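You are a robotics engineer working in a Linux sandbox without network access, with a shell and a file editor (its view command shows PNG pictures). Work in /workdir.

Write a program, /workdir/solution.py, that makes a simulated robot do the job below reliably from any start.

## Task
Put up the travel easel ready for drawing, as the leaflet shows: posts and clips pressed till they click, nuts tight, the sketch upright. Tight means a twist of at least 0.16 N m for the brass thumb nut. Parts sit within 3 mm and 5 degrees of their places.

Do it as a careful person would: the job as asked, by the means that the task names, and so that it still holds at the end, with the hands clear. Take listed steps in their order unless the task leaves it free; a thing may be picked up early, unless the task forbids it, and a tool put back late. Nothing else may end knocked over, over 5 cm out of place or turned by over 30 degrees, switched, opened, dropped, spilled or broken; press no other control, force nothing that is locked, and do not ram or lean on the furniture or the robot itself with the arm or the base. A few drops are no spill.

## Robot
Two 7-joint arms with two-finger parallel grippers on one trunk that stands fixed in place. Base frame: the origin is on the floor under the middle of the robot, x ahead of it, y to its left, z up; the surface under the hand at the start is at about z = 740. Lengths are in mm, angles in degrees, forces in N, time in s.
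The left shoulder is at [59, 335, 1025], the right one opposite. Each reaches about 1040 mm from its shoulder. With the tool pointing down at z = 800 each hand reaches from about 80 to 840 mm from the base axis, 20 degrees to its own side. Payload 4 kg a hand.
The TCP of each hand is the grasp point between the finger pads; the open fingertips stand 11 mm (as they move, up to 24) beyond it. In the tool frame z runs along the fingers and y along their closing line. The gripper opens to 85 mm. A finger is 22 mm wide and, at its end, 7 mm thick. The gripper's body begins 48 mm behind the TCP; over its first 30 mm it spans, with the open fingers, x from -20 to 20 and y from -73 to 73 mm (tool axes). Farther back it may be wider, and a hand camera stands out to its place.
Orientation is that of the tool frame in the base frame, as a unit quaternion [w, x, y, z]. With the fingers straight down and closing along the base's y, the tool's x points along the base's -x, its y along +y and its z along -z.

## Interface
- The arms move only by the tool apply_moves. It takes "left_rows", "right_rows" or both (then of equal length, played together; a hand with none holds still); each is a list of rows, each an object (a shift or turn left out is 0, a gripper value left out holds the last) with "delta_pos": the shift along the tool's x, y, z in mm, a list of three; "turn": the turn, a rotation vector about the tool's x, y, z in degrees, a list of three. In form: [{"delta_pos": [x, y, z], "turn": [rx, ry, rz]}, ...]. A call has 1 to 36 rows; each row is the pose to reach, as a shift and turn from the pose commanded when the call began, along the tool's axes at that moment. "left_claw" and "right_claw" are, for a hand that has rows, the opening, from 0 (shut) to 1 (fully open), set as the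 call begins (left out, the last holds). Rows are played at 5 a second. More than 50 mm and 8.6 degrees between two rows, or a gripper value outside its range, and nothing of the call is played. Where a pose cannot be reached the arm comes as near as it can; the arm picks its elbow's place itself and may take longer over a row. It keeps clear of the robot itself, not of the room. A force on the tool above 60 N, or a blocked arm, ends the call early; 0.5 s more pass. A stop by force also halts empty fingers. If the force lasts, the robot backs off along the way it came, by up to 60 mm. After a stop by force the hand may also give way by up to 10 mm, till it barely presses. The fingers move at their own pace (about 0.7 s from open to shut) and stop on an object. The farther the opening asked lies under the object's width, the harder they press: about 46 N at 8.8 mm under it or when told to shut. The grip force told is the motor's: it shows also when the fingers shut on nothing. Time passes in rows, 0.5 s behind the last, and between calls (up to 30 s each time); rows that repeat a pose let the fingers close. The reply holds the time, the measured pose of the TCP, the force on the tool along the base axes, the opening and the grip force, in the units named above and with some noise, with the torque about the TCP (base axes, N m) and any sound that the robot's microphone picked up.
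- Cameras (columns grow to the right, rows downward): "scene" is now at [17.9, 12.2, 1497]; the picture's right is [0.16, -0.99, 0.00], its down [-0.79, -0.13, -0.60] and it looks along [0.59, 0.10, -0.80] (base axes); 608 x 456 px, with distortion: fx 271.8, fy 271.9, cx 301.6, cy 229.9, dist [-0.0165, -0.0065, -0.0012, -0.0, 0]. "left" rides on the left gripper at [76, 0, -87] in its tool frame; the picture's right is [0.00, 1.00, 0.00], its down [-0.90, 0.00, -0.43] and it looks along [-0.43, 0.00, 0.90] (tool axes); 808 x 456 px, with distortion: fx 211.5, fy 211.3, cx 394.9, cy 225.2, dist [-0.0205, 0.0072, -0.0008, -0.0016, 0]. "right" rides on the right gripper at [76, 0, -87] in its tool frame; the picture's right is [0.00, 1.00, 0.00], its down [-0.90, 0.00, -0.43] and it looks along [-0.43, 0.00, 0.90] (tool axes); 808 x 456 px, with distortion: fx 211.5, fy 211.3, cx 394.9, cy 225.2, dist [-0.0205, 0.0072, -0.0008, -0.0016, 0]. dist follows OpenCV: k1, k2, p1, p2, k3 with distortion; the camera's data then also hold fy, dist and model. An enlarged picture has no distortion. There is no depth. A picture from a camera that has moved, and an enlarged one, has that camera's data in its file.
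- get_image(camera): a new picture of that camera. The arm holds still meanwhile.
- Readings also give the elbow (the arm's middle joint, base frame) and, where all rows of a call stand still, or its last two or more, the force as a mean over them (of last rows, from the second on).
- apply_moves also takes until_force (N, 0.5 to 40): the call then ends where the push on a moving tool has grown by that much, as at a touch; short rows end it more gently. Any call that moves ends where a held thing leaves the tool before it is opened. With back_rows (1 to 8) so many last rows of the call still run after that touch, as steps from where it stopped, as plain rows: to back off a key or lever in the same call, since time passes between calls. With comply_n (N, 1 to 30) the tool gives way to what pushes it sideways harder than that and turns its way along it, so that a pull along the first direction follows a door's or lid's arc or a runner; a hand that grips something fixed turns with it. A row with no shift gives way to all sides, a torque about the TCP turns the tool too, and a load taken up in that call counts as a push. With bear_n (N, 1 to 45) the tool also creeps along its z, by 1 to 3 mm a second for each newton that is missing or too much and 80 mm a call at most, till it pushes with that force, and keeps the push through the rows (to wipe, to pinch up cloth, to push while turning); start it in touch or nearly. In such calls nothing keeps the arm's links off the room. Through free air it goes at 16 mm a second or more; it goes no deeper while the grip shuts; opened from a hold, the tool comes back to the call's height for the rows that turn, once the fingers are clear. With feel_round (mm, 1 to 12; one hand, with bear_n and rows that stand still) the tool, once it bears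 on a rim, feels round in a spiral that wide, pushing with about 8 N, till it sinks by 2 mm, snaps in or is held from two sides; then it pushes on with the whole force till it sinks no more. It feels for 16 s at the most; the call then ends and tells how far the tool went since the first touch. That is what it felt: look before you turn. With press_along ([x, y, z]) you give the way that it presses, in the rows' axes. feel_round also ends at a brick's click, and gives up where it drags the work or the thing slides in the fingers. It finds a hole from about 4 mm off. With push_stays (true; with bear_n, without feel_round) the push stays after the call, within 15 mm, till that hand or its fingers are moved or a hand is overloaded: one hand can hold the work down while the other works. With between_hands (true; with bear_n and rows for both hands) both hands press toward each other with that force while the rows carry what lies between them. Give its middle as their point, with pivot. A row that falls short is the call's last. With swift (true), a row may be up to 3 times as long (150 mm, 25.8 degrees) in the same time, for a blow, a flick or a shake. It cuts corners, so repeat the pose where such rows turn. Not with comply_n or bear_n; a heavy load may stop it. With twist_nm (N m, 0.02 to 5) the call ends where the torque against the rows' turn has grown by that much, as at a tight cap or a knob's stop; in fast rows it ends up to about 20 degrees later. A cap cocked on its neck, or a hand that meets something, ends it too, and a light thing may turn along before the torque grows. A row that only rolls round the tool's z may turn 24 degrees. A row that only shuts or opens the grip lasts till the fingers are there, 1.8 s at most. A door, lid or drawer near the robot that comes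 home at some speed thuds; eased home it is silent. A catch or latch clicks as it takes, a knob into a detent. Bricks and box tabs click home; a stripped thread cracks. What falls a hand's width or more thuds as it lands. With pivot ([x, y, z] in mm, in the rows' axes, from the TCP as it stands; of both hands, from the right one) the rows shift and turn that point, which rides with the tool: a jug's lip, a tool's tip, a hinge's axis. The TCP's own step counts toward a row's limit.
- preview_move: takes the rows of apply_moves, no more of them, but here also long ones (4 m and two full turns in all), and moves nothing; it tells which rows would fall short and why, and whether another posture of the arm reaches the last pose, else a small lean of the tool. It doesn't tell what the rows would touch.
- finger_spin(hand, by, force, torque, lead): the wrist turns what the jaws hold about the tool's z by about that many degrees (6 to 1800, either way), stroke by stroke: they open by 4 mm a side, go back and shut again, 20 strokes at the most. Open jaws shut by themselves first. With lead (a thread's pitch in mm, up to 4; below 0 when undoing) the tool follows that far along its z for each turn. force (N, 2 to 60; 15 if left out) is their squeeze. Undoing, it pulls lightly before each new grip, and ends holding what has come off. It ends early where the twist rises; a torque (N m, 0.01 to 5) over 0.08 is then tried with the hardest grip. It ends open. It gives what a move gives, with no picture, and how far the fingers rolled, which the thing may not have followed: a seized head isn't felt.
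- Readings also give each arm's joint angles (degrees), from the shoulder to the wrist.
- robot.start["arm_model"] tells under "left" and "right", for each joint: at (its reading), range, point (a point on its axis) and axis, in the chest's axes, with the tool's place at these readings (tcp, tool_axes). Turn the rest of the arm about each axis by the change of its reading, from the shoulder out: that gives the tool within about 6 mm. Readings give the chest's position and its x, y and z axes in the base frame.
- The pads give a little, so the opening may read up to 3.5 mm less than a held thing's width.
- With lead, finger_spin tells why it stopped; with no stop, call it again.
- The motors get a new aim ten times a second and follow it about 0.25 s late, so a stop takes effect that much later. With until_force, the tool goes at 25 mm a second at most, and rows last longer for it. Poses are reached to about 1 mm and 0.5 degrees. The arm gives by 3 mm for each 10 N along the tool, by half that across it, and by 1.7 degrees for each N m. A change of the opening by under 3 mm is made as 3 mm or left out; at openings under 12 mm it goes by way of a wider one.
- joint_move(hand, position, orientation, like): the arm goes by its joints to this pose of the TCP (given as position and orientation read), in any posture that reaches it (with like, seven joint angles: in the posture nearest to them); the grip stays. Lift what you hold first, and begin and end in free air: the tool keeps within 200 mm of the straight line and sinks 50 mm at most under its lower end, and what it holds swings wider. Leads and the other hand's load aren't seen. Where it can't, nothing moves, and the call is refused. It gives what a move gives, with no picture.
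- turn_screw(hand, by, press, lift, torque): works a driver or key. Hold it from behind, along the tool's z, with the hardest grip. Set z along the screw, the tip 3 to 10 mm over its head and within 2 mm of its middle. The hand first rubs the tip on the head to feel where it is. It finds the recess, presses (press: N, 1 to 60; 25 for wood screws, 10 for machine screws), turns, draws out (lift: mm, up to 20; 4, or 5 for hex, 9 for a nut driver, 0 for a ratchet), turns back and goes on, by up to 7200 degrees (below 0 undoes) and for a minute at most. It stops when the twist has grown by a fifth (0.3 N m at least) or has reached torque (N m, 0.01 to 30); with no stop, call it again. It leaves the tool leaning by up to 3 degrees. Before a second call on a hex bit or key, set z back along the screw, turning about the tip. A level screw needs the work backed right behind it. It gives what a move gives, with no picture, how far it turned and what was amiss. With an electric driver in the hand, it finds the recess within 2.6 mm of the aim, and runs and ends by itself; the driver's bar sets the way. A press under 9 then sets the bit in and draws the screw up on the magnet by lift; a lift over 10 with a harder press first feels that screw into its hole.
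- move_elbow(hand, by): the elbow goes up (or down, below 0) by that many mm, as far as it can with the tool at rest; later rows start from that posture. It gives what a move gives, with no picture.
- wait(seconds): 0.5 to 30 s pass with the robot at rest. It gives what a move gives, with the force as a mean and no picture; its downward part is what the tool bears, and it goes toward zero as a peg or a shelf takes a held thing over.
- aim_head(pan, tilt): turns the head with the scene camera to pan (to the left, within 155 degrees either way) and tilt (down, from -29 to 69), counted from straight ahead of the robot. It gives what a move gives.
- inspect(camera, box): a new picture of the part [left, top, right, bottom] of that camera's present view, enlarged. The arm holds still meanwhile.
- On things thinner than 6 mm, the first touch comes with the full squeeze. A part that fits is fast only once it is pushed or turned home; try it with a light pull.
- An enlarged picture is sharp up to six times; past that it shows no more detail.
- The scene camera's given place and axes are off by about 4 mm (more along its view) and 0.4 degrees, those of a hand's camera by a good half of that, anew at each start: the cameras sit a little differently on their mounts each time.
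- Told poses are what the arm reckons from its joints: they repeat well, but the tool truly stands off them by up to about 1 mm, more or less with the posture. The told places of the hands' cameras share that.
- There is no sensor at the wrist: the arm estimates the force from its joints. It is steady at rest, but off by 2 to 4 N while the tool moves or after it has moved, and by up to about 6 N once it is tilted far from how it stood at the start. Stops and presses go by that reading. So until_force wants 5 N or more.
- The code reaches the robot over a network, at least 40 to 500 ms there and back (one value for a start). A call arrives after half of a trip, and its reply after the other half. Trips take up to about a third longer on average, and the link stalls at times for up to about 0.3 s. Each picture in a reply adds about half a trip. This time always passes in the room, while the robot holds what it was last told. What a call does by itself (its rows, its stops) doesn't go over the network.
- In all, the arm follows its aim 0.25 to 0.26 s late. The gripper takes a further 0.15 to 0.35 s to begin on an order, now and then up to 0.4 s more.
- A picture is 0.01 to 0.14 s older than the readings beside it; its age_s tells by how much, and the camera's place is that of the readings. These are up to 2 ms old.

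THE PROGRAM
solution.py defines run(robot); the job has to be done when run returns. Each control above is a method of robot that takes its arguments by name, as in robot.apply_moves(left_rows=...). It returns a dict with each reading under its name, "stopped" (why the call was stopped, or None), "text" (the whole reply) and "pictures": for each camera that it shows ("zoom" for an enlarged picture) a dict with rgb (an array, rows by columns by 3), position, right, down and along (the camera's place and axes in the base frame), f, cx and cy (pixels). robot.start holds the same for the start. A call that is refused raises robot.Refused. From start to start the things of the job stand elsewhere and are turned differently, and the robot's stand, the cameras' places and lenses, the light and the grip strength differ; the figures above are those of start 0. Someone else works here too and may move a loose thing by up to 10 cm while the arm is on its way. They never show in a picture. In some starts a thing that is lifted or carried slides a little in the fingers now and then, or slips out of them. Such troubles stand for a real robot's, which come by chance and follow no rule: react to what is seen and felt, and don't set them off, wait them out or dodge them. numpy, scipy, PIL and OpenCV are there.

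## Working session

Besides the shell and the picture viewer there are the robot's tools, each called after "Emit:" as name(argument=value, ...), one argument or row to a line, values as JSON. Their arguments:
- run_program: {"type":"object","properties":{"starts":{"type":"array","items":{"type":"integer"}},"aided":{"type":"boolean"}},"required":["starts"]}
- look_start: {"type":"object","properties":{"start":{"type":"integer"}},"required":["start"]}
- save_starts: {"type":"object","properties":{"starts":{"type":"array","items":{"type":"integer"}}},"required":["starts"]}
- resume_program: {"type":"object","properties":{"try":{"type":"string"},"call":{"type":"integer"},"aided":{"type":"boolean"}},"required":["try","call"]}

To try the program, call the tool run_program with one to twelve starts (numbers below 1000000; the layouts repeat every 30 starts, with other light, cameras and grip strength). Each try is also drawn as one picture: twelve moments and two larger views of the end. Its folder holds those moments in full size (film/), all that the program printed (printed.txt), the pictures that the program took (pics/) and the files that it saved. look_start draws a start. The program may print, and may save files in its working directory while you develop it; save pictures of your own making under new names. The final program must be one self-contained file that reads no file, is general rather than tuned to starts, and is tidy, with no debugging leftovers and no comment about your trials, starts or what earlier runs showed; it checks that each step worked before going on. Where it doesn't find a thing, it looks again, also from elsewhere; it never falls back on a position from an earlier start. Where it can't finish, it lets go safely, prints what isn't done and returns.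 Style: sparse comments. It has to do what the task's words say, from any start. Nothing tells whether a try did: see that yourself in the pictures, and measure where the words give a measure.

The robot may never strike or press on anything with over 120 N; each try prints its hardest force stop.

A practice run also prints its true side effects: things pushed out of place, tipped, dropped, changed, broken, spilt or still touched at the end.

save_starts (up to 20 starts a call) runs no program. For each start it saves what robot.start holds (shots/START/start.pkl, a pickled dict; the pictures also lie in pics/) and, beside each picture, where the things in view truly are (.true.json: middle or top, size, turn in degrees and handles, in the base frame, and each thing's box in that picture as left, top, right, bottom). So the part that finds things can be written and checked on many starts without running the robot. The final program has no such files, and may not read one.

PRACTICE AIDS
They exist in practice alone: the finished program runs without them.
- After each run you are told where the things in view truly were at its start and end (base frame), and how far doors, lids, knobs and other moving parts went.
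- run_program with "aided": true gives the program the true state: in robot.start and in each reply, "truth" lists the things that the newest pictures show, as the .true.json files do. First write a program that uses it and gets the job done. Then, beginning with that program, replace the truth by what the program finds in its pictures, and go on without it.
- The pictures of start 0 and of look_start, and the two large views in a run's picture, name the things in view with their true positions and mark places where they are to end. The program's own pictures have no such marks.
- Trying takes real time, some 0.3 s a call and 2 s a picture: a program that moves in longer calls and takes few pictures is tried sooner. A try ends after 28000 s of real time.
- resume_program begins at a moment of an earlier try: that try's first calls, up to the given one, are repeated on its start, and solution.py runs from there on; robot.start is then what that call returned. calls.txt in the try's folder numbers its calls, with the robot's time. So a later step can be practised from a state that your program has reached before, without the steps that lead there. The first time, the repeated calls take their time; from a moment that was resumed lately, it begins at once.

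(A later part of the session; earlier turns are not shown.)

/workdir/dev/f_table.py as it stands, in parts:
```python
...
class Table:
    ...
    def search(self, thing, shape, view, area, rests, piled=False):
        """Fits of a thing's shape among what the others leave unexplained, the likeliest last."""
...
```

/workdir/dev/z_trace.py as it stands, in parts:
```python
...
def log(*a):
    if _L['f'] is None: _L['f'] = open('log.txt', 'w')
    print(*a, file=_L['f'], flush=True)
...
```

```bash
cd /workdir/dev; cat i_steps.py; cat lab.py; cat lg.sh lg2.sh
```

```text
# ---------------------------------------------------------------- the leaflet's steps

SIDES = (('left', -1), ('right', 1))
LEDGE = RAMP @ shift(0, STUD_Y, ARM_THICK)
PENCIL = LEDGE @ shift(0, -13.2, LEDGE_THICK + 3.5)
STANDING, LADDER_WIDTH = 53.0, 60.0
STARTED, IN_PLACE = 14.0, 2.7


def leaning(kind, place, slant):
    """A sheet that stands against the ledge, raised by slant from its place."""
    return place @ shift(y=SHAPES[kind].corners[:, 2].max() * np.sin(np.radians(slant))) @ turn(X, slant)


def sheet_seat(kind, place):
    length = SHAPES[kind].corners[:, 1].max()
    upright = shift(*carry(place, (0, length, 0))) @ shift(0, -LADDER_WIDTH / 2, 12 - length) @ UPRIGHT
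    return Seat(f'the {kind}', kind, place, 16, Z, leaning(kind, place @ shift(y=0.5), STANDING), upright)


STEPS = [
    *POSTS,
    Seat('the rail', 'rail', shift(0, POST_Y, DECK + COLLAR), TALL_RISE + 11 - COLLAR),
    *(Seat(f'the {side} arm', 'arm', RAMP @ shift(x * POST_X), 10) for side, x in SIDES),
    Seat('the ledge', 'ledge', LEDGE, 29),
    *(Seat(f'the {side} nut', 'nut', LEDGE @ shift(x * POST_X, 0, LEDGE_THICK), 5, None,
           LEDGE @ shift(x * POST_X, 0, LEDGE_THICK + 6)) for side, x in SIDES),
    sheet_seat('board', FACE),
    sheet_seat('pad', FACE @ shift(z=6)),
    *(Seat(f'the {side} clip', 'clip', FACE @ shift(x * NOTCH_X, NOTCH_Y, 7.7), 24, FACE[:3, 1],
           FACE @ shift(x * NOTCH_X, NOTCH_Y + 9.5, 7.7)) for side, x in SIDES),
    Seat('the eraser', 'eraser', shift(177, -15, DECK - 12), 12),
    Seat('the bottle', 'bottle', shift(177, -66, DECK - 14), 14),
    Seat('the pencil', 'pencil', PENCIL, 0, Z, shift(*PENCIL[:3, 3] + 9 * Z)),
]


def prods(face, depth, leans):
    """Poses of the shut fingers whose side, depth from their tips, lies on a face; its y leads inward."""
    return np.array([face @ turn(Y, side) @ turn(X, lean) @ shift(y=-11) @ turn(Z, yaw) @ DOWN
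                     @ shift(z=depth - fingertip(0))
                     for side, lean, yaw in itertools.product((0, -15, 15, -30, 30), leans, (-90, 90))])


class Builder(Worker):
    """Fits the parts to the easel. A fit_ method lets the part go in its seat, a fasten_ one makes it fast."""

    catches = 0

    @property
    def fast(self):
        return self.part.kind in SHEETS or self.rig.catches > self.catches

    def press_home(self, hand, way, forces):
        """Pushes harder and harder till the part clicks or something gives way."""
        for force in forces:
            if self.fast or hand.press(way, force) > 9 and force > forces[0]:
                break
        hand.press(way, 1.5)

    def tighten(self, hand):
        for _ in range(4):
            if self.rig.call('finger_spin', hand=hand.name, by=1800, lead=1, torque=0.22)['stopped']:
                break

    def fit_plain(self, hand, seat):
        self.insert(hand, seat)
        self.let_go(hand)

    def fit_post(self, hand, seat):
        self.insert(hand, seat)
        self.press_home(hand, -Z, (17, 24, 30))
        self.let_go(hand)

    def fasten_post(self, seat):
        """Presses on the post's peg with the shut fingers."""
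        home = self.easel.pose @ seat.place
        peg = shift(*carry(home, max(self.part.shape.corners, key=lambda corner: corner[2])))
        hand, T = self.reach_for([peg @ yaw @ turn(Y, lean) @ DOWN @ shift(z=-fingertip(0))
                                  for yaw in yaws(12) for lean in (0, -12, 12)], 0, 1)
        hand.line(moved(T, 15 * Z), 0)
        hand.feel(moved(T, -3 * Z), 7)
        self.press_home(hand, -Z, (25, 35, 45))
        hand.withdraw()
        hand.jaws(85)
        return hand

    def fit_nut(self, hand, seat):
        self.insert(hand, seat)
        self.tighten(hand)
        self.let_go(hand)

    def fasten_nut(self, seat):
        """Grips the nut where it stands on its stud and turns it on."""
        holds, home = GRIPS['nut'], self.easel.pose @ seat.place
        width = round(holds.widths[0] + SPARE)
        nut = home @ shift(z=np.clip(carry(inv(home), self.part.pose[:3, 3])[2], 0, 7))
        hand, T = self.reach_for(nut @ holds.poses[(holds.leans == 0) & ~holds.makeshift], width, 1.5)
        hand.line(T @ shift(z=-25), width)
        hand.feel(T, 9)
        self.tighten(hand)
        hand.withdraw()
        return hand

    def fit_sheet(self, hand, seat):
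        """Stands the sheet against the ledge and lowers it as it leans on the rear finger."""
        self.insert(hand, seat)
        E, length = self.easel.pose, hand.thing.shape.corners[:, 1].max()
        start = inv(E) @ hand.pose
        rear = int(start[1, 1] < 0)
        finger = gripper(round(LADDER_WIDTH)).solids[1 - rear]
        tops = [carry(leaning(seat.kind, seat.place, slant), (0, length, 0)) for slant in np.linspace(STANDING, 0, 19)]
        tops += [tops[-1] + Y * back for back in (2, 4)]
        overlap = tops[0][2] - carry(start, finger)[:, 2].min()
        upright, poses = swing(start[:3, 1] * (1 - 2 * rear), Y), []
        for k, top in enumerate(tops[3:], 1):
            T = shift(*start[:3, 3]) @ pose(rotvec=upright * min(k / 6, 1)) @ shift(*-start[:3, 3]) @ start
            T = moved(T, Z * (top[2] - np.interp(k, (0, 8), (overlap, 13)) - carry(T, finger)[:, 2].min()))
            T = moved(T, Y * (LADDER_WIDTH * (rear - 0.5) + carry(inv(T), top)[1]) / T[1, 1])
            if seat.kind == 'pad':
                T = moved(T, Z * max(1.5 - carry(inv(seat.place) @ T, finger)[:, 2].min(), 0) / FACE[2, 2])
            poses.append(E @ T)
        hand.jaws(22)
        hand.thing.pose, hand.thing = E @ seat.place, None
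        hand.follow(poses, LADDER_WIDTH)
        hand.withdraw()

    def fasten_sheet(self, seat):
        """Nudges the sheet into its place with the shut fingers."""
        home, shape = self.easel.pose @ seat.place, self.part.shape
        off = carry(inv(home), self.part.middle) - shape.middle
        right, top, thick = shape.corners.max(0)
        way, x, y = (X * np.sign(off[0]), right, 0.4 * top) if abs(off[0]) > off[1] else (Y, 0, top)
        edge = home @ shift(x * way[0], y, thick - 2 + max(off[2], 0)) @ turn(Z, heading(way) + 90)
        back = home[:3, :3] @ way * (off @ way + 6)
        hand, T = self.reach_for(prods(moved(edge, back), 5, (0,))[:6], 0, 0.5)
        hand.line(T @ shift(z=-25), 0)
        hand.feel(T, 8)
        hand.feel(moved(hand.pose, -back), 9)
        hand.line(moved(hand.pose, unit(back) * 4))
        hand.withdraw()
        hand.jaws(85)
        return hand

    fit_board = fit_pad = fit_sheet
    fasten_board = fasten_pad = fasten_sheet

    def fit_clip(self, hand, seat):
        """Slides the clip on far enough for it to hold by itself."""
        for _ in range(3):
            tool, out = self.offer(hand, seat)
            hand.line(moved(tool, out * (seat.depth - 4)))
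            if hand.feel(tool, 8, slow=10) > 2:
                hand.feel(tool, 8, slow=10)
            if (hand.pose - self.aim(hand, seat))[:3, 3] @ out < SEATED:
                return self.let_go(hand)
            hand.line(moved(hand.pose, out * seat.depth), step=6)
        raise Trouble('the clip does not go on')

    def fasten_clip(self, seat):
        """One hand pushes on the clip's spine while the other stands against the ledge below it."""
        E, x = self.easel.pose, seat.place[0, 3]
        out = E[:3, :3] @ seat.out
        spine = E @ FACE @ shift(x, NOTCH_Y + 1.6, 5.5) @ turn(Z, 180)
        pushes = list(self.choices(prods(spine @ shift(y=-12), 5, (0, 15, 30)), 0, 1))
        stands = list(self.choices(prods(E @ LEDGE @ shift(x, -23.5, 25), 16, (0, -12, -25)), 0, 0))
        pairs = [(a + b + 3 * ramp(gap(gripper(0), A, carry(B, gripper(0).skin(20)[:, :3])), 40, 15), first, A, second, B)
                 for (a, first, A), (b, second, B) in itertools.product(pushes, stands) if first is not second]
        if not pairs:
            raise Trouble('the hands cannot both reach the easel')
        _, pusher, push, holder, stand = min(pairs, key=lambda pair: pair[0])
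        self.park(but=pusher)
        self.travel(pusher, moved(push, out * 6) @ shift(z=-35), 0)
        self.travel(holder, moved(stand, -out * 6) @ shift(z=-35), 0)
        holder.line(moved(stand, -out * 6), step=10)
        holder.line(moved(stand, out * 2.5))
        pusher.line(moved(push, out * 6), step=10)
        pusher.feel(moved(push, -out * 14), 7)
        self.press_home(pusher, -out, (14, 22, 30, 38, 45))
        for hand, away in ((pusher, out), (holder, -out)):
            hand.line(moved(hand.pose, away * 8))
            hand.withdraw()
        self.park(but=pusher)
        pusher.jaws(85)
        return pusher

    def fit_pencil(self, hand, seat):
        tool, out = self.offer(hand, seat)
        hand.feel(tool, 7)
        self.let_go(hand)

    def check(self, seat, hand=None):
        """Looks at the part in its seat; gives how far it is off, in mm or in steps of 1.6 degrees."""
        thing = self.part
        thing.pose = self.easel.pose @ seat.place
        hand = hand or self.hover(thing.middle, 180 + thing.shape.radius)
        view = hand.look(thing.corners(max(30, 90 - thing.shape.radius)))
        self.measure_easel(view, thing.middle)
        home, others = self.easel.pose @ seat.place, self.table.others(thing)
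        axes, give = home @ shift(*thing.shape.middle), (2, 2, 2, 1.5, 1.5, 1.5)
        fit = Fit(thing.shape, home, view, others, give, axes)
        if not fit.good or fit.support < 0.85 and thing.kind in (*SHEETS, 'clip'):
            fit = wide_fit(thing.shape, home, view, others, give, (9, 13, 7, 0, 0, 6), axes)
        if not fit.good or fit.support < PLAIN.get(thing.kind, 0):
            thing.pose = None
            return np.inf
        thing.pose = fit.pose
        off, ray = carry(fit.pose, thing.shape.middle) - axes[:3, 3], unit(axes[:3, 3] - view.place[:3, 3])
        return max(np.linalg.norm(off - 0.5 * ray * (off @ ray)), apart(home, fit.pose)[1] / 1.6)

    def attempt(self, seat, again):
        """Goes on with a step from where it stands."""
        kind = seat.kind.split()[-1]
        fit, fasten = getattr(self, 'fit_' + kind, self.fit_plain), getattr(self, 'fasten_' + kind, None)
        self.empty_hands()
        if self.easel.pose is None:
            self.find_lost()
        off = self.check(seat) if self.part else np.inf
        if off > (STARTED if fasten else IN_PLACE):
            self.part = self.part if np.isfinite(off) else None
            if again and not self.part or self.table.lacks(seat.kind):
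                self.find_lost(seat.kind)
            hand, chosen = self.bring(seat, self.part)
            self.part, self.catches = hand.thing, self.rig.catches
            fit(hand, chosen)
            off = self.check(seat, hand)
        leeway = 1.8 if seat.kind in SHEETS and not again else IN_PLACE
        if fasten and off < STARTED and (off > leeway or not self.fast):
            off = self.check(seat, fasten(seat))
        if off > IN_PLACE or fasten and not self.fast:
            raise Trouble('it is not in its place' if off > IN_PLACE else 'it is not fast')
        aside = carry(inv(self.easel.pose @ seat.place), self.part.middle)[0] if seat.kind in SHEETS else 0
        self.table.attach(self.part, seat.place @ shift(aside))

    def put(self, seat):
        """Does one step of the leaflet; false if it could not be done."""
        self.part, self.failed, self.table.blanks = None, [], []
        for again in range(8):
            self.tried = None
            try:
                self.attempt(seat, again)
                return True
            except Trouble as trouble:
                print(f'{seat.name}: {trouble}')
                self.failed += [self.tried] if self.tried else []
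        return False


def run(robot):
    builder = Builder(robot)
    with contextlib.suppress(Trouble):
        builder.take_stock()
    done = list(itertools.takewhile(builder.put, STEPS))
    for tidy in (builder.empty_hands, builder.park):
        with contextlib.suppress(Trouble):
            tidy()
    missing = ', '.join(seat.name for seat in STEPS[len(done):])
    print(f'Not done: {missing}.' if missing else 'The easel is ready.')

# ---- DEV: drop laboratory
import random
_T = {}
_call1 = Rig.call
def _truth_call(self, method, **a):
    r = _call1(self, method, **a)
    for t in r.get('truth') or []:
        _T.setdefault(t['name'], {})[_L['n']] = _T.get(t['name'], {}).get(_L['n'], []) + [np.round(t['centre']).tolist() + [t.get('yaw')]]
    return r
Rig.call = _truth_call
def _truth(kind):
    key = {'tall post': 'tall', 'short post': 'short', 'arm': 'easel arm'}.get(kind, kind)
    return [(n, v[n]) for name, v in _T.items() if key in name for n in sorted(v)[-1:]]
def _drop(w, hand, rng, home):
    thing = hand.thing; at = carry(hand.pose @ hand.held, thing.shape.middle)
    height = rng.uniform(60, 200); side = (home - at)[:2] * 0.6 + [rng.gauss(0, 15), rng.gauss(0, 15)]
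    if thing.kind in SHEETS: side = side * 0
    up = hand.within_reach(moved(hand.pose, Z * max(height - 35 - 25, 1)))
    hand.line(up, step=40); up = hand.within_reach(moved(up, np.r_[np.clip(side, -60, 60), 0])); hand.line(up, step=40)
    hand.thing = None
    hand.move([moved(up, Z * 8 * k) for k in (1, 2, 3, 4, 4)], hand.width + 6); hand.jaws(0)
    thing.upset = True
    thing.last = laid(thing.shape, hand.pose @ hand.held) if lies(thing.shape, thing.last) else thing.last
    log('DROP', thing.kind, carry(hand.pose @ hand.held, thing.shape.middle).round())
def _lab(w):
    rng = random.Random(int(w.easel.pose[0, 3] * 100)); order = list(LAB); rng.shuffle(order)
    for kind, count in order:
        seat = next(s for s in STEPS if s.kind == kind)
        things = [t for t in w.table.known() if t.kind == kind]
        if not things: continue
        thing = rng.choice(things); home = thing.middle
        for n in range(count + 1):
            log(f"=== lab {kind} {n} call {_L['n']} real {time.time()-_L['t0']:.0f}"); w.part, w.failed, w.table.blanks, notes, hand = None, [], [], [], None
            c0 = _L['n']; first = None
            if time.time() - _L['t0'] > LAB_TIME: return
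            for again in range(4):
                if notes.count(' is not to be seen') > 0: break
                w.tried = None
                try:
                    w.empty_hands()
                    if thing.pose is None or again or w.easel.pose is None: w.find_lost(kind)
                    if thing.pose is None: raise Trouble('unseen')
                    log('TRUTH', _truth(kind), 'est', thing.middle.round())
                    first = first or f"{thing.middle.round().astype(int)} up{(thing.pose[2, :3] * 10).round().astype(int)}"
                    hand, _ = w.bring(seat, thing)
                    if not w.measure_load(hand, hand.look(carry(hand.pose @ hand.held, thing.shape.corners * 1.6))): notes.append('load?')
                    _dump(w, 'load')
                    if n < count: _drop(w, hand, rng, home)
                    else: w.empty_hands()
                    break
                except Exception as e:
                    if not isinstance(e, Trouble): log(traceback.format_exc()); notes.append('CRASH')
                    notes.append(str(e).replace('the ', '').replace(kind, '')[:28]); hand = None; w.failed += [w.tried] if w.tried else []
            line = f"{kind} #{c0} {first} {'ok' if hand else 'FAIL'} {notes or ''}"
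            log('RESULT', n, line)
            if notes: print(line)
            if not hand:
                with contextlib.suppress(Trouble): w.empty_hands()
                if thing.pose is None: w.table.things.remove(thing)
                break
def _lab_put(self, seat):
    pickle.dump(_state(self), open('state0.pkl', 'wb')); _lab(self); raise _Done()
Builder.put = _lab_put
#!/bin/bash
# lg.sh run [from-pattern] : compact log
cd /workdir/runs/$1; awk -v p="${2:-=== step}" 'index($0,p){f=1} f' log.txt | grep -v "^  File\|^    [a-z~_]\|preview_move {'[a-z_]*': [0-9]*}$" | sed "s/apply_moves //; s/'//g; s/left_rows: /L/; s/right_rows: /R/; s/left_claw/claw/; s/right_claw/claw/" | cut -c1-${3:-230}
#!/bin/bash
# lg2.sh run from to : terse log between call numbers
cd /workdir/runs/$1; awk -v a="$2" -v b="$3" '$1 ~ /^#/ && substr($1,2)+0 >= a {f=1} f{ if ($1 ~ /^#/ && substr($1,2)+0 > b) exit; print}' log.txt | grep -v "^  File\|^    [a-z~_]\|preview_move {'[a-z_]*': [0-9]*}$\|^> \(measure\|let_go\|put\|insert\|check\)" | sed "s/apply_moves //; s/'//g; s/left_rows: /L/; s/right_rows: /R/; s/left_claw/claw/; s/right_claw/claw/; s/ t[0-9]* p/ p/; s/the commanded pose is now the measured one//g; s/the force on the tool changed by as much as was asked/touch/g; s/| stopped in row.*touch;//; s/stopped in row//; s/^  *//" | if [ -z "$5" ]; then sed 's/ j\[[-0-9,]*\]//'; else cat; fi | cut -c1-${4:-200}
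```

```bash
cd /workdir/dev; bash lg2.sh 027_start34 325 365 260 j
```

```text
#327 {L15, claw: 1.0} p[202.5,-202.2,967.4] F[-0.2,-0.4,1.3] w85.2 g0.0 j[46,48,-48,63,19,82,94]
TRUTH [(329, [[265.0, -205.0, 747.0, 165.0]])] est [ 265. -206.  747.]
plan eraser at [ 265. -206.  747.] up [100   0   0] cost 4.1 0.4s [(0, 5, L, 45, 2.4, 1.8)]
> take left eraser   
#331 {L21, claw: 1.0} p[253.7,-159.1,869.6] F[0.2,-1.4,2.3] w85.2 g0.0 j[38,36,-22,105,-29,30,-10]
#332 {L14, claw: 1.0} p[283.8,-134.8,813.1] F[-0.1,-2.2,-0.4] w85.2 g0.0 j[4,64,-61,119,-75,-10,-32]
#334 {L5, claw: 0.59} p[276.5,-161.1,785.5] F[-0.5,0.4,-1.3] w49.9 g0.0 j[6,73,-65,117,-65,-18,-38]
#335 {L13, until_force: 9} p[269.3,-182.2,763.5] F[0.1,-0.7,-0.1] w49.9 g0.0 j[9,77,-65,114,-62,-20,-39]
feel left 0.7
#336 {L1, claw: 0.42} p[270.3,-182.6,764.3] F[-0.3,2.0,4.9] w39.1 g10.9 j[10,76,-64,114,-63,-20,-38]
#337 {L5} p[269.9,-182.4,798.5] F[-0.1,-0.9,-3.6] w39.1 g10.8 j[10,70,-64,114,-72,-17,-35]
fits 0.98/0.94 0.42/0.79 0.44/0.80 0.45/0.75 0.31/0.84 0.41/0.80 0.41/0.80 0.14/0.53
took True [-14.4   0.1  38.7] r[ -0.2 134.9  -0.2]
fits 0.94/0.89
held [-14.8   0.1  38.5] r[ -0.3 135.   -0.3]
#339 {L4} p[270.1,-181.9,894.7] F[-1.1,-1.4,-2.0] w39.1 g9.8 j[6,61,-74,112,-107,-22,-9]
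#340 {L2} p[260.5,-187.0,895.4] F[0.7,-0.5,0.7] w39.1 g10.9 j[8,59,-73,112,-106,-20,-12]
#341 {L5, claw: 0.53} p[261.4,-185.8,927.2] F[-0.1,-1.9,-0.7] w45.6 g0.1 j[6,59,-79,111,-112,-26,-7] | heard: thud
#342 {L1, claw: 0.0} p[261.0,-185.7,926.8] F[1.6,-1.9,-0.2] w0.0 g29.0 j[6,58,-78,111,-111,-25,-8]
DROP eraser [ 255. -210.  910.]
RESULT 1 eraser #310 [ 265 -206  747] up[10  0  0] ok 
=== lab eraser 2 call 342 real 787
> find_lost 
> survey 
> send_home left
#344 {L21, claw: 1.0} p[416.9,307.3,995.8] F[0.7,0.9,1.9] w84.8 g0.0 j[-50,70,-118,101,-128,-100,88] STOP  21 (left hand): the arm was blocked (upper arm on something outside);  | the left upper arm leant on something, up to 66 N / hardest press of base, trunk
! send_home: the left hand stopped short:  21 (left hand): the arm was blocked (upper arm on something outside); 
! survey: the left hand stopped short:  21 (left hand): the arm was blocked (upper arm on something outside); 
! find_lost: the left hand stopped short:  21 (left hand): the arm was blocked (upper arm on something outside); 
> find_lost 
> survey 
> send_home left
#346 {L9, claw: 1.0} p[421.1,320.7,1001.1] F[-0.1,1.0,1.7] w84.8 g0.1 j[-50,69,-118,99,-127,-103,95] STOP  3 (left hand): the arm was blocked (upper arm on something outside);  | the left upper arm leant on something, up to 58 N / hardest press of base, trunk 
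! send_home: the left hand stopped short:  3 (left hand): the arm was blocked (upper arm on something outside); 
! survey: the left hand stopped short:  3 (left hand): the arm was blocked (upper arm on something outside); 
! find_lost: the left hand stopped short:  3 (left hand): the arm was blocked (upper arm on something outside); 
> find_lost 
> survey 
> send_home left
#348 {L9, claw: 1.0} p[421.3,333.7,1002.3] F[-1.1,-1.8,0.7] w84.8 g0.0 j[-52,68,-117,99,-128,-102,98] STOP  2 (left hand): the arm was blocked (upper arm on something outside);  | the left upper arm leant on something, up to 31 N / hardest press of base, trunk
! send_home: the left hand stopped short:  2 (left hand): the arm was blocked (upper arm on something outside); 
! survey: the left hand stopped short:  2 (left hand): the arm was blocked (upper arm on something outside); 
! find_lost: the left hand stopped short:  2 (left hand): the arm was blocked (upper arm on something outside); 
> find_lost 
> survey 
> send_home left
#350 {L8, claw: 1.0} p[421.6,335.0,1001.9] F[-0.7,-1.7,-1.3] w84.8 g0.1 j[-52,68,-116,99,-128,-102,100] STOP  2 (left hand): the arm was blocked (upper arm on something outside);  | the left upper arm leant on something, up to 49 N / hardest press of base, tru
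! send_home: the left hand stopped short:  2 (left hand): the arm was blocked (upper arm on something outside); 
! survey: the left hand stopped short:  2 (left hand): the arm was blocked (upper arm on something outside); 
! find_lost: the left hand stopped short:  2 (left hand): the arm was blocked (upper arm on something outside); 
RESULT 2 eraser #342 None FAIL [left hand stopped short: sto, left hand stopped short: sto, left hand stopped short: sto, left hand stopped short: sto]
=== lab nut 0 call 350 real 793
TRUTH [(350, [[237.0, -121.0, 746.0, 118.0], [341.0, -487.0, 746.0, 147.0]])] est [800. 410. 750.]
plan nut at [800. 410. 750.] up [75  0 66] cost 7.8 0.7s [(0, 142, L, 45, 2.4, 1.0), (142, 18, R, 0, 0.0, 0.9)]
> take left nut   
> send_home left
#352 {L8, claw: 1.0} p[421.5,335.3,1001.1] F[2.2,-0.5,-0.1] w84.8 g0.0 j[-52,67,-115,99,-128,-102,101] STOP  2 (left hand): the arm was blocked (upper arm on something outside);  | the left upper arm leant on something, up to 42 N / hardest press of base, trun
! send_home: the left hand stopped short:  2 (left hand): the arm was blocked (upper arm on something outside); 
! take: the left hand stopped short:  2 (left hand): the arm was blocked (upper arm on something outside); 
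fits 
> find_lost 
> survey 
> send_home left
#354 {L8, claw: 1.0} p[421.5,324.2,1000.3] F[1.0,1.9,-0.6] w84.8 g0.1 j[-51,66,-114,99,-129,-100,102] STOP  2 (left hand): the arm was blocked (upper arm on something outside);  | the left upper arm leant on something, up to 52 N / hardest press of base, trunk
! send_home: the left hand stopped short:  2 (left hand): the arm was blocked (upper arm on something outside); 
! survey: the left hand stopped short:  2 (left hand): the arm was blocked (upper arm on something outside); 
! find_lost: the left hand stopped short:  2 (left hand): the arm was blocked (upper arm on something outside); 
> find_lost 
> survey 
> send_home left
#356 {L9, claw: 1.0} p[421.1,341.4,1002.2] F[1.6,-2.8,-0.2] w84.8 g0.0 j[-53,65,-114,98,-129,-101,106] STOP  2 (left hand): the arm was blocked (upper arm on something outside);  | the left upper arm leant on something, up to 32 N / hardest press of base, trun
! send_home: the left hand stopped short:  2 (left hand): the arm was blocked (upper arm on something outside); 
! survey: the left hand stopped short:  2 (left hand): the arm was blocked (upper arm on something outside); 
! find_lost: the left hand stopped short:  2 (left hand): the arm was blocked (upper arm on something outside); 
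> find_lost 
> survey 
> send_home left
#358 {L8, claw: 1.0} p[420.3,342.4,1002.0] F[0.7,-2.9,0.7] w84.8 g0.0 j[-54,65,-113,98,-130,-101,107] STOP  2 (left hand): the arm was blocked (upper arm on something outside);  | the left upper arm leant on something, up to 43 N / hardest press of base, trunk
! send_home: the left hand stopped short:  2 (left hand): the arm was blocked (upper arm on something outside); 
! survey: the left hand stopped short:  2 (left hand): the arm was blocked (upper arm on something outside); 
! find_lost: the left hand stopped short:  2 (left hand): the arm was blocked (upper arm on something outside); 
RESULT 0 nut #350 [800 410 750] up[8 0 7] FAIL [left hand stopped short: sto, left hand stopped short: sto, left hand stopped short: sto, left hand stopped short: sto]
=== lab ledge 0 call 358 real 798
TRUTH [(358, [[412.0, 246.0, 752.0, -3.0]])] est [412. 246. 753.]
plan ledge at [412. 246. 753.] up [  0   0 100] cost 2.1 0.4s [(0, 1, L, 15, 0.6, 1.5)]
> take left ledge   
> send_home left
#360 {L8, claw: 1.0} p[419.9,343.8,1001.7] F[0.0,0.1,0.0] w84.8 g0.1 j[-54,64,-113,98,-130,-101,108] STOP  2 (left hand): the arm was blocked (upper arm on something outside);  | the left upper arm leant on something, up to 36 N / hardest press of base, trunk 
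! send_home: the left hand stopped short:  2 (left hand): the arm was blocked (upper arm on something outside); 
! take: the left hand stopped short:  2 (left hand): the arm was blocked (upper arm on something outside); 
fits 
> find_lost 
> survey 
> send_home left
#362 {L8, claw: 1.0} p[420.6,335.2,1001.9] F[0.7,0.0,2.1] w84.8 g0.0 j[-53,64,-112,98,-130,-100,110] STOP  2 (left hand): the arm was blocked;  | the left upper arm leant on something, up to 42 N / hardest press of base, trunk or arm so far: 64 N / stops so fa
! send_home: the left hand stopped short:  2 (left hand): the arm was blocked; 
! survey: the left hand stopped short:  2 (left hand): the arm was blocked; 
! find_lost: the left hand stopped short:  2 (left hand): the arm was blocked; 
> find_lost 
> survey 
> send_home left
#364 {L8, claw: 1.0} p[420.3,351.6,1003.7] F[-0.6,-1.8,0.0] w84.8 g0.1 j[-54,64,-112,98,-130,-101,112] STOP  2 (left hand): the arm was blocked (upper arm on something outside);  | the left upper arm leant on something, up to 33 N / hardest press of base, trun
! send_home: the left hand stopped short:  2 (left hand): the arm was blocked (upper arm on something outside); 
! survey: the left hand stopped short:  2 (left hand): the arm was blocked (upper arm on something outside); 
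! find_lost: the left hand stopped short:  2 (left hand): the arm was blocked (upper arm on something outside); 
> find_lost 
> survey 
> send_home left
```

```bash
cd /workdir/dev; cat tools.py; cat /tmp/pre.py; sed -n 1,144p z_trace.py
```

```text
import sys, os, json, pickle, glob
D=os.path.dirname(os.path.abspath(__file__))
for f in sorted(os.path.basename(x) for x in glob.glob(D+'/[a-j]_*.py')):
    exec(compile(open(os.path.join(D,f)).read(),f,'exec'))
np.set_printoptions(precision=2,suppress=True,linewidth=160)
def loadpic(f):
    c=json.load(open(f[:-4]+'.json')); c={k:(np.array(v) if isinstance(v,list) else v) for k,v in c.items()}
    c['rgb']=cv2.imread(f)[...,::-1].copy(); return c
def mkview(f,corr=np.eye(4),grey=(118,121,124)):
    c=loadpic(f); v=View(c,frame(c['position'],c['down'],c['along'])@corr,grey); v.rgb=c['rgb']; return v
def overlay(view,items,scale=1,crop=True,rot=False,gain=1.3,pad=25):
    im=np.clip(view.image*120*gain,0,255).astype('u1')[...,::-1].copy() if not hasattr(view,'rgb') else np.clip(view.rgb[...,::-1]*float(gain),0,255).astype('u1')
    im=cv2.resize(im,None,fx=scale,fy=scale,interpolation=cv2.INTER_CUBIC); U=[]
    for k,(sh,T) in enumerate(items):
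        rows,outl,*_=visible_edges(view,sh,T,[(s,t,0) for j,(s,t) in enumerate(items) if j!=k])
        uv=(view.project(carry(T,rows[:,:3]))[0]+0.5)*scale-0.5; U.append(uv)
        for p,o in zip(uv,outl): cv2.circle(im,tuple((p*16).astype(int)),12,(0,255,0) if o else (255,0,255),-1,cv2.LINE_AA,4)
    U=np.vstack(U) if U else []
    if crop and len(U):
        a=np.maximum(U.min(0)-pad,0).astype(int); b=(U.max(0)+pad).astype(int); im=im[a[1]:b[1],a[0]:b[0]]
    return np.ascontiguousarray(im[::-1,::-1]) if rot else im
def tile(ims,W=1600,out='/tmp/a.png'):
    rows=[[]]; w=0
    for i in ims:
        i=i[:,:W]
        if w+i.shape[1]>W: rows.append([]); w=0
        rows[-1].append(i); w+=i.shape[1]+3
    R=[]
    for r in rows:
        if not r: continue
        H=max(i.shape[0] for i in r); m=np.hstack([np.pad(i,((0,H-i.shape[0]+3),(0,3),(0,0))) for i in r])[:,:W]
        R.append(np.pad(m,((0,0),(0,W-m.shape[1]),(0,0))))
    cv2.imwrite(out,np.vstack(R))
def show(T): return f"{np.round(T[:3,3],2)} yaw {heading(T[:3,0]):.2f} tilt {angle(T[:3,2],Z):.2f}"
def survey(s,run='009'):
    d=pickle.load(open(f'../runs/{run}_start{s}/survey.pkl','rb')); v=View(d['p'],camera_pose(d['p']),d['greys']['scene']); return v
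COL=dict(wood=(0,110,255),pale=(160,255,255),brass=(0,255,0),blue=(255,0,0),green=(0,120,0),black=(255,0,255),white=(255,255,255),dark=(255,0,255))
def tintmap(v): return np.clip(sum(v.tints[k][...,None]*np.array(COL[k]) for k in v.tints if k in COL),0,255).astype('u1')
_tr=open(os.path.join(D,'z_trace.py')).read()
exec(_tr[_tr.index('def _restore'):_tr.index('def _dump')])
def worker(s):
    w=Builder.__new__(Builder); rig=w.rig=Rig.__new__(Rig); rig.last,rig.greys=s['last'],s['greys']
    w.hands=[Hand(rig,n) for n in ('left','right')]; w.table=Table(); w.failed=[]; _restore(w,s); return w
def at(run,n):
    s=pickle.load(open(f'{D}/../runs/{run}/look{n}.pkl','rb')); w=worker(s); hand=w.hands[s['hand']=='right']
    v=View(loadpic(picfile(run,n)),s['place'],s['greys'][s['hand']])
    v.blockers=[(gripper(round(hand.width),False),hand.pose,1.5)]
    return w,hand,v
def picfile(run,n):
    calls=[int(l.split()[0]) for l in open(f'{D}/../runs/{run}/calls.txt') if l.split()[-1]=='inspect']
    files=sorted(glob.glob(f'{D}/../runs/{run}/pics/*_zoom.png'),key=lambda f:int(os.path.basename(f).split('_')[0]))
    return files[calls.index(n)-len(calls)]
def resid(view,shape,T,others=(),scale=2,reach=0.9,pad=20,gain=1.3):
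    im=cv2.resize(np.clip(view.image*120*gain,0,255).astype('u1')[...,::-1],None,fx=scale,fy=scale,interpolation=cv2.INTER_CUBIC)
    pts,planes,weight,pixel,*_=find_edges(view,shape,T,[(s,a,0.6) for s,a in others],reach)
    P=carry(T,pts); miss=(P*planes[:,:3]).sum(1)+planes[:,3]; uv=(view.project(P)[0]+.5)*scale-.5
    for p,m,w,px in zip(uv,miss,weight,pixel):
        c=(255,0,0) if w==0 else (0,255,0) if abs(m)<np.hypot(.4,1.2*px) else (0,0,255)
        cv2.circle(im,tuple((p*16).astype(int)),20 if w!=0.35 else 12,c,-1,cv2.LINE_AA,4)
    a=np.maximum(uv.min(0)-pad,0).astype(int); b=(uv.max(0)+pad).astype(int); return im[a[1]:b[1],a[0]:b[0]]
def overviews(run):
    """call numbers of the first picture of each overview"""
    L=[l.split() for l in open(f'{D}/../runs/{run}/calls.txt')]
    return [int(l[0])+1 for l in L if l[-1]=='aim_head']
def overview(run,n,state=0):
    s=pickle.load(open(f'{D}/../runs/{run}/state{state}.pkl','rb'))
    p=stitch([loadpic(picfile(run,n+k)) for k in range(6)])
    return View(p,camera_pose(p)@s['head'],s['greys']['scene'])
exec(open('/workdir/dev/tools.py').read().replace("os.path.dirname(os.path.abspath(__file__))","'/workdir/dev'"))
def looks(run): return sorted(int(f.split('look')[1][:-4]) for f in glob.glob(f'/workdir/runs/{run}/look*.pkl'))
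def crop(v,mid,r=22,size=380,items=()):
    uv,d=v.project(mid); h=r*v.f/d; s=size/(2*h)
    M=np.array([[s,0,size/2-s*uv[0]],[0,s,size/2-s*uv[1]]])
    im=cv2.warpAffine(np.clip(v.image*150,0,255).astype('u1')[...,::-1],M,(size,size),flags=cv2.INTER_CUBIC)
    for sh,T in items:
        rows,outl,*_=visible_edges(v,sh,T,[])
        for p,o in zip(v.project(carry(T,rows[:,:3]))[0]@M[:,:2].T+M[:,2],outl): cv2.circle(im,tuple((p*16).astype(int)),14,(0,255,0) if o else (255,0,255),-1,cv2.LINE_AA,4)
    cv2.putText(im,f'{angle(v.place[:3,3]-mid,Z):.0f}deg {d:.0f}mm',(3,13),0,0.5,(0,255,255),1)
    return im


# ---------------------------------------------------------------- DEV TRACE (not in the final program)
import pickle, base64, time, traceback, os, sys, zlib
np.set_printoptions(precision=1, suppress=True, linewidth=200)
_L = dict(n=0, pic=0, f=None, views=[], fits=[], t0=time.time(), step='')
def log(*a):
    if _L['f'] is None: _L['f'] = open('log.txt', 'w')
    print(*a, file=_L['f'], flush=True)
def _p(T): return f"{np.round(T[:3,3],1)} r{np.round(rotvec(T),1)}"
_call = Rig.call
def _traced_call(self, method, **a):
    _L['n'] += 1
    try:
        r = _call(self, method, **a)
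    except Trouble as e:
        _L['n'] -= 1
        log('   refused', method, e); raise
    if method != 'inspect':
        opts = {k: (len(v) if 'rows' in k else np.round(v, 2).tolist() if not isinstance(v, str) else v) for k, v in a.items()}
        s = f"   #{_L['n']} {method} {opts}"
        side = a.get('hand') or ('left' if 'left_rows' in a else 'right' if 'right_rows' in a else None)
        if side and 'left_position' in r:
            s += f" t{r['time_s']:.0f} p{r[side+'_position']} F{r[side+'_wrist_force']} w{r[side+'_width']} g{r[side+'_gripper_force']} j{[round(x) for x in r[side+'_joint angles']]}".replace(', ', ',')
        if r.get('stopped'): s += f" STOP {r['stopped']}"
        extra = [l for l in r['text'].splitlines() if not l.startswith(('time_s', 'left_', 'right_', 'chest', 'head pan', 'left joints', 'right joints'))]
        if extra and not (method == 'preview_move' and 'short' not in r['text']): s += ' | ' + ' / '.join(extra)[:420]
        log(s)
    return r
Rig.call = _traced_call
def _overlay(view, items, name):
    im = np.clip(view.image * 140, 0, 255).astype('u1')[..., ::-1].copy()
    for k, (sh, T) in enumerate(items):
        rows, outl, *_ = visible_edges(view, sh, T, [(s, t, 0) for j, (s, t) in enumerate(items) if j != k])
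        for p, o in zip(view.project(carry(T, rows[:, :3]))[0], outl):
            cv2.circle(im, tuple((p * 16).astype(int)), 14, (0, 255, 0) if o else (255, 0, 255), -1, cv2.LINE_AA, 4)
    cv2.imwrite(f"v{_L['n']:04d}_{name.replace(' ', '_')}.jpg", im, [cv2.IMWRITE_JPEG_QUALITY, 88])
_look = Hand.look
def _traced_look(self, *a, **k):
    v = _look(self, *a, **k); _L['views'].append((v, _L['n']))
    if hasattr(_L['w'], 'table'): pickle.dump(dict(_state(_L['w']), hand=self.name, place=v.place), open(f"look{_L['n']}.pkl", 'wb'))
    return v
Hand.look = _traced_look
_fit = Fit.__init__
def _traced_fit(self, shape, *a, **k):
    _fit(self, shape, *a, **k); self.shape = shape; _L['fits'].append(self)
Fit.__init__ = _traced_fit
def _state(w):
    t = w.table
    kinds = {id(s): k for k, s in SHAPES.items()}
    return dict(v=1, things=[(x.kind, x.pose, x.upset, t.things.index(x.carrier) if x.carrier in t.things else None, x.slot) for x in t.things],
                members=[(kinds[id(s)], T) for s, T in t.members], spots=t.seen_spots, head=w.head_error, sightings=w.sightings, greys=w.rig.greys,
                lenses={n: dict(f=p['f'], cx=p['cx'], cy=p['cy'], shape=p['rgb'].shape) for n, p in w.rig.lenses.items()},
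                last={k: v for k, v in w.rig.last.items() if k not in ('pictures', 'text', 'truth')}, n=_L['n'],
                hands=[(h.mount, t.things.index(h.thing) if h.thing in t.things else None, h.held) for h in w.hands])
def _restore(w, s):
    t = w.table
    t.things = [Thing(k) for k, *_ in s['things']]
    for x, (k, T, lying, c, slot) in zip(t.things, s['things']):
        x.pose, x.upset, x.carrier, x.slot = T, lying and s.get("v", 0) > 0, None if c is None else t.things[c], slot
    t.easel = w.easel = t.things[0]
    t.members = [(SHAPES[k], T) for k, T in s['members']]
    if len(t.members) > 1: t.easel.shape = Shape.union(t.members)
    t.seen_spots, w.head_error, w.sightings = s['spots'], s['head'], s.get('sightings', [])
    for h, (m, k, held) in zip(w.hands, s['hands']):
        h.mount, h.thing, h.held = m, None if k is None else t.things[k], held
def _dump(w, name):
    items = w.table.others() + [(h.thing.shape, h.pose @ h.held) for h in w.hands if h.thing and h.held is not None]
    for v, n in _L['views']:
        keep, _L['n'] = _L['n'], n
        _overlay(v, items, name); _L['n'] = keep
    _L['views'] = []
def _wrap(cls, name, after=None):
    f = getattr(cls, name)
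    def g(self, *a, **k):
        what = ' '.join(str(getattr(x, 'name', None) or getattr(x, 'kind', '')) for x in a)
        log(f"> {name} {what}")
        if name != 'put': _L['fits'] = []
        try:
            r = f(self, *a, **k)
        except Trouble as e:
            log(f"! {name}: {e}"); _dump(self, 'fail_' + name); raise
        finally:
            if name in ('measure_load', 'measure_easel', 'check', 'locate', 'verify', 'take'):
                log('     fits', ' '.join(f'{x.support:.2f}/{x.tint:.2f}' for x in _L['fits'][:14]))
        if after: after(self, r, *a)
        return r
    setattr(cls, name, g)
_line = Hand.feel
def _traced_feel(self, *a, **k):
    if _L['views']: _dump(_L['w'], 'pre')
    r = _line(self, *a, **k); log(f'     feel left {r:.1f}'); return r
Hand.feel = _traced_feel
def _after_load(w, r, hand, *a): log('     held', _p(hand.held))
def _after_easel(w, r, *a): log('     easel', _p(w.easel.pose)); _dump(w, 'easel')
def _after_take(w, r, hand, *a): log('     took', r, _p(hand.held) if hand.thing else ''); _dump(w, 'take')
def _after_check(w, r, *a):
    f = _L['fits'][-1]; log('     check', a[0].name, 'off', round(float(r), 1), np.round(f.change, 1), round(f.support, 2), round(f.tint, 2))
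    _dump(w, 'check')
for _n, _a in dict(take=_after_take, measure_load=_after_load, measure_easel=_after_easel, insert=None, lay_down=None, let_go=None,
                   find_lost=None, check=_after_check, put=None, fasten_clip=None, fasten_nut=None, aim=None, fasten_post=None, fasten_pad=None, fasten_board=None, survey=None, send_home=None, drag=None).items():
    if hasattr(Builder, _n): _wrap(Builder, _n, _a)
_plan = Plan.__init__
def _traced_plan(self, *a, **k):
    t = time.time(); _plan(self, *a, **k)
    log(f"   plan {self.thing.kind} at {np.round(self.thing.middle)} up {(self.thing.pose[2,:3]*100).round().astype(int)} cost {self.cost:.1f} {time.time()-t:.1f}s", [(int(s), int(e), 'LR'[h], int(self.grips.leans[g]), round(float(self.costs[s, h, g]), 1), round(float(self.costs[e, h, g]), 1)) for s, e, h, g in self.legs])
Plan.__init__ = _traced_plan
_init, _stock, _put = Builder.__init__, Builder.take_stock, Builder.put
class _Done(BaseException): pass
def _traced_init(self, robot):
    _L['w'] = self
    if not RESUME: return _init(self, robot)
    s = pickle.loads(zlib.decompress(base64.b64decode(RESUME)))
    def rig_init(rig, robot):
        rig.robot, rig.last, rig.greys, rig.catches = robot, s['last'], s['greys'], 0
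        rig.lenses = {n: dict(p, rgb=np.zeros(p['shape'], 'u1')) for n, p in s['lenses'].items()}
    Rig.__init__ = rig_init
    _init(self, robot); _restore(self, s); _L['n'] = s['n']
def _traced_stock(self):
    if not RESUME:
        _stock(self); _dump(self, 'stock')
        log('missing', [x.kind for x in self.table.things if x.pose is None])
        for x in self.table.known(): log('  ', x.kind, np.round(carry(x.pose, x.shape.middle)), round(heading(x.pose[:3, 0])))
def _traced_put(self, seat, *a, **k):
    k0 = [s.name for s in STEPS].index(seat.name)
    if k0 < FIRST: return True
    if not os.path.exists(f'state{k0}.pkl'): pickle.dump(_state(self), open(f'state{k0}.pkl', 'wb'))
    if k0 >= UNTIL: raise _Done()
    log(f"=== step {k0} {seat.name} call {_L['n']} real {time.time()-_L['t0']:.0f}")
    return _put(self, seat, *a, **k)
Builder.__init__, Builder.take_stock, Builder.put = _traced_init, _traced_stock, _traced_put
_run = run
def run(robot):
    try:
        _run(robot)
    except _Done:
        pass
    except Exception:
        print(traceback.format_exc()[-900:]); log(traceback.format_exc())
    w = _L['w']
    pickle.dump(_state(w), open('state_end.pkl', 'wb'))
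    if not os.path.exists(f'state{len(w.table.members)-1}.pkl') and not any(h.thing for h in w.hands):
        pickle.dump(_state(w), open(f'state{len(w.table.members)-1}.pkl', 'wb'))
    print(f"on easel: {len(w.table.members)-1}, calls {_L['n']}, real {time.time()-_L['t0']:.0f} s")
```

```bash
cd /workdir/runs; for r in 027_start3*; do echo == $r; grep -n -A14 "^> drag" $r/log.txt | grep "bear_n\|until_force\|drag\|feel left" | sed "s/apply_moves //; s/'//g; s/ j\[[-0-9,]*\]//; s/left_rows: /L/; s/right_rows: /R/; s/press_along: [^]]*\]//" | cut -c1-250; done
```

```text
== 027_start31
136:> drag bottle
677:> drag short post
682-   #543 {L9, until_force: 6} t912 p[514.1,-47.4,784.6] F[-3.3,0.1,5.1] w0.0 g31.0
683-     feel left 3.1
684-   #544 {L23, bear_n: 7.5, } t918 p[489.7,13.7,784.5] F[1.5,-4.0,6.7] w0.0 g30.5
736:> drag short post
741-   #596 {L9, until_force: 6} t1011 p[551.8,79.3,784.7] F[-0.7,-0.3,0.7] w0.0 g31.5 STOP stopped in row 9 (left hand): the force on the tool changed by as much as was asked; the commanded pose now lies on the rows line, as far along as the tool go
742-     feel left 3.2
743-   #597 {L23, bear_n: 7.0, } t1016 p[506.2,31.4,784.5] F[2.5,3.6,6.9] w0.0 g31.3
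1118:> drag clip
1122-   #868 {L9, until_force: 6} t1535 p[697.8,127.9,790.9] F[0.4,-0.7,0.9] w0.0 g33.0 STOP stopped in row 7 (left hand): the force on the tool changed by as much as was asked; the commanded pose now lies on the rows line, as far along as the tool g
1123-     feel left 6.9
1124-   #869 {L23, bear_n: 5.2, } t1540 p[649.1,79.4,766.6] F[1.2,2.0,2.0] w0.0 g33.1
1138:> drag clip
1142-   #888 {L9, until_force: 6} t1575 p[694.7,119.8,790.9] F[-0.2,-0.1,1.8] w0.0 g32.2 STOP stopped in row 7 (left hand): the force on the tool changed by as much as was asked; the commanded pose now lies on the rows line, as far along as the tool 
1143-     feel left 7.0
1144-   #889 {L23, bear_n: 6.6, } t1580 p[647.4,168.0,766.7] F[2.9,-5.1,4.7] w0.0 g32.2
1324:> drag arm
1328-   #1023 {R8, until_force: 6} t1811 p[629.8,-121.8,783.8] F[0.1,0.0,6.6] w0.0 g30.3
1329-     feel left 2.6
1330-   #1024 {R13, bear_n: 8.6, } t1814 p[658.3,-110.7,783.8] F[-2.8,0.2,10.5] w0.0 g30.6
== 027_start32
818:> drag short post
825-   #717 {R9, until_force: 6} t1619 p[429.0,-245.4,783.5] F[-0.1,0.1,5.1] w0.0 g36.1
826-     feel left 2.0
827-   #718 {R23, bear_n: 9.0, } t1625 p[380.0,-196.6,776.9] F[1.6,0.6,1.8] w0.0 g37.3
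== 027_start33
1052:> drag bottle
1061-   #752 {L8, until_force: 6} t1523 p[687.4,32.0,791.4] F[0.5,0.4,3.0] w0.0 g29.8
1062-     feel left 2.1
1063-   #753 {L23, bear_n: 7.5, } t1529 p[715.3,-30.3,766.2] F[-3.2,3.7,7.6] w0.0 g30.3
1079:> drag bottle
1088-   #778 {L8, until_force: 6} t1580 p[691.4,33.9,794.2] F[1.3,-0.3,0.9] w0.0 g31.3 STOP stopped in row 8 (left hand): the force on the tool changed by as much as was asked; the commanded pose now lies on the rows line, as far along as the tool go
1089-     feel left 4.9
1090-   #779 {L23, bear_n: 8.4, } t1586 p[720.6,-28.2,766.2] F[-3.2,5.0,8.9] w0.0 g31.1
1106:> drag bottle
1114-   #803 {L8, until_force: 6} t1645 p[692.5,45.7,794.8] F[-0.3,-1.6,3.2] w0.0 g31.2
1115-     feel left 1.4
1116-   #804 {L13, bear_n: 8.8, } t1649 p[663.0,47.0,786.3] F[1.2,-0.8,-0.2] w0.0 g31.2
1132:> drag bottle
1141-   #831 {L9, until_force: 6} t1694 p[673.6,62.7,797.3] F[-0.1,-2.0,1.8] w0.0 g28.1
1142-     feel left -0.3
1143-   #832 {L23, bear_n: 9.3, } t1700 p[701.6,0.7,766.4] F[-3.9,5.8,10.0] w0.0 g28.9
1543:> drag pencil
1552-   #1132 {L9, until_force: 6} t2321 p[464.2,17.6,771.5] F[0.5,-0.9,2.7] w0.0 g28.9 STOP stopped in row 9 (left hand): the force on the tool changed by as much as was asked; the commanded pose now lies on the rows line, as far along as the tool g
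1553-     feel left 3.1
1554-   #1133 {L13, bear_n: 8.1, } t2324 p[465.7,42.5,771.3] F[-0.6,-7.0,9.4] w0.0 g28.8
1568:> drag pencil
1573-   #1153 {L8, until_force: 6} t2358 p[465.9,42.1,771.3] F[-0.1,1.3,6.5] w0.0 g28.8
1574-     feel left 2.9
1575-   #1154 {L13, bear_n: 9.1, } t2362 p[467.1,14.6,771.2] F[0.1,4.8,9.2] w0.0 g29.2
1591:> drag pencil
1596-   #1176 {L8, until_force: 6} t2399 p[467.1,17.2,771.6] F[2.4,-0.7,3.5] w0.0 g31.7 STOP stopped in row 8 (left hand): the force on the tool changed by as much as was asked; the commanded pose now lies on the rows line, as far along as the tool g
1597-     feel left 3.2
1598-   #1177 {L13, bear_n: 8.8, } t2403 p[467.5,42.8,771.2] F[0.0,-5.7,9.9] w0.0 g29.3
1613:> drag pencil
1618-   #1198 {L9, until_force: 6} t2439 p[467.5,40.4,771.5] F[-0.9,-1.1,2.4] w0.0 g31.5 STOP stopped in row 9 (left hand): the force on the tool changed by as much as was asked; the commanded pose now lies on the rows line, as far along as the tool 
1619-     feel left 3.1
1620-   #1199 {L13, bear_n: 7.6, } t2443 p[469.2,13.4,771.3] F[-0.9,7.0,9.3] w0.0 g28.7
== 027_start34
297:> drag bottle
301-   #240 {R9, until_force: 6} t555 p[388.9,-440.5,792.3] F[-0.6,-1.3,1.4] w0.0 g23.9 STOP stopped in row 8 (right hand): the force on the tool changed by as much as was asked; the commanded pose now lies on the rows line, as far along as the tool 
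302-     feel left 3.0
303-   #241 {R13, bear_n: 8.8, } t558 p[358.5,-440.4,786.2] F[-1.1,-0.5,0.6] w0.0 g23.8
316:> drag bottle
320-   #259 {R9, until_force: 6} t586 p[385.8,-432.8,792.4] F[-0.6,-0.9,1.7] w0.0 g26.4 STOP stopped in row 8 (right hand): the force on the tool changed by as much as was asked; the commanded pose now lies on the rows line, as far along as the tool 
321-     feel left 3.1
322-   #260 {R23, bear_n: 7.8, } t592 p[322.3,-460.5,791.9] F[2.6,2.0,9.6] w0.0 g26.9
```

```bash
cd /workdir/runs; cat > /tmp/j.py <<'E'
import re,glob,collections
import numpy as np
for run in sorted(glob.glob('/workdir/runs/02[3-7]_*')):
    J=[]
    for l in open(run+'/log.txt'):
        m=re.search(r'#(\d+) .* j\[([-0-9,]+)\]',l)
        if m: J.append([int(m[1])]+[int(x) for x in m[2].split(',')])
    J=np.array(J)
    if not len(J): continue
    bad=J[(abs(J[:,3])>55)|(J[:,6]<8)|(abs(J[:,5])>100)]
    print(run[14:],len(J),'j3max',abs(J[:,3]).max(),'j6min',J[:,6].min(),'n odd',len(bad), bad[:,0][np.r_[True,np.diff(bad[:,0])>15]] if len(bad) else '', 'leant',sum('leant' in l for l in open(run+'/log.txt')))
E
python /tmp/j.py
```

```text
023_start10 358 j3max 106 j6min -101 n odd 24 [135 274 346 407] leant 0
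023_start3 306 j3max 71 j6min -8 n odd 37 [ 50  89 234 286] leant 0
023_start4 341 j3max 65 j6min 11 n odd 13 [101 169 290] leant 0
023_start5 352 j3max 60 j6min -8 n odd 7 [ 82 364] leant 0
023_start55 516 j3max 67 j6min -12 n odd 21 [ 29 308 644 716 804] leant 0
023_start6 311 j3max 67 j6min -11 n odd 7 [125] leant 0
023_start7 302 j3max 79 j6min 2 n odd 11 [154 256 297] leant 0
023_start8 322 j3max 59 j6min -42 n odd 17 [ 84 125] leant 0
024_start12 331 j3max 68 j6min 5 n odd 31 [ 17  57 108 148 299 604] leant 0
024_start13 501 j3max 73 j6min -80 n odd 22 [152 256 421 439] leant 0
024_start14 410 j3max 76 j6min 22 n odd 4 [27] leant 0
024_start16 460 j3max 71 j6min -8 n odd 30 [ 95 120 270 335 592 694 800] leant 0
024_start17 338 j3max 106 j6min -100 n odd 21 [120 200 258 376] leant 0
024_start20 477 j3max 69 j6min 22 n odd 32 [ 36  89 166] leant 0
024_start21 350 j3max 58 j6min -24 n odd 9 [293 346 469] leant 0
024_start48 558 j3max 79 j6min 2 n odd 20 [ 82 194] leant 0
025_start22 342 j3max 80 j6min 23 n odd 4 [46 86] leant 0
025_start23 375 j3max 67 j6min 2 n odd 12 [119] leant 0
025_start26 353 j3max 59 j6min 24 n odd 4 [179] leant 0
025_start28 305 j3max 66 j6min 5 n odd 24 [ 78 180 215 238] leant 0
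025_start29 333 j3max 61 j6min 18 n odd 11 [135 230 268] leant 0
025_start37 308 j3max 77 j6min 2 n odd 20 [149 266 314 362] leant 0
025_start57 323 j3max 62 j6min -3 n odd 22 [ 32  89 186 242] leant 0
025_start85 196 j3max 46 j6min 16 n odd 0  leant 0
026_start31 118 j3max 56 j6min 37 n odd 1 [144] leant 0
026_start32 28 j3max 43 j6min 40 n odd 0  leant 0
026_start33 24 j3max 38 j6min 47 n odd 0  leant 0
026_start34 17 j3max 47 j6min 49 n odd 0  leant 0
027_start31 749 j3max 106 j6min -104 n odd 63 [ 191  293  627  922 1068 1213 1241 1352] leant 0
027_start32 655 j3max 71 j6min 23 n odd 32 [253 675 709 745 810 858 891 922 951 982] leant 0
027_start33 649 j3max 89 j6min -90 n odd 62 [ 145  236  427  456  515  674  701 1026 1075] leant 0
027_start34 302 j3max 118 j6min -103 n odd 46 [163 332 525] leant 24
```

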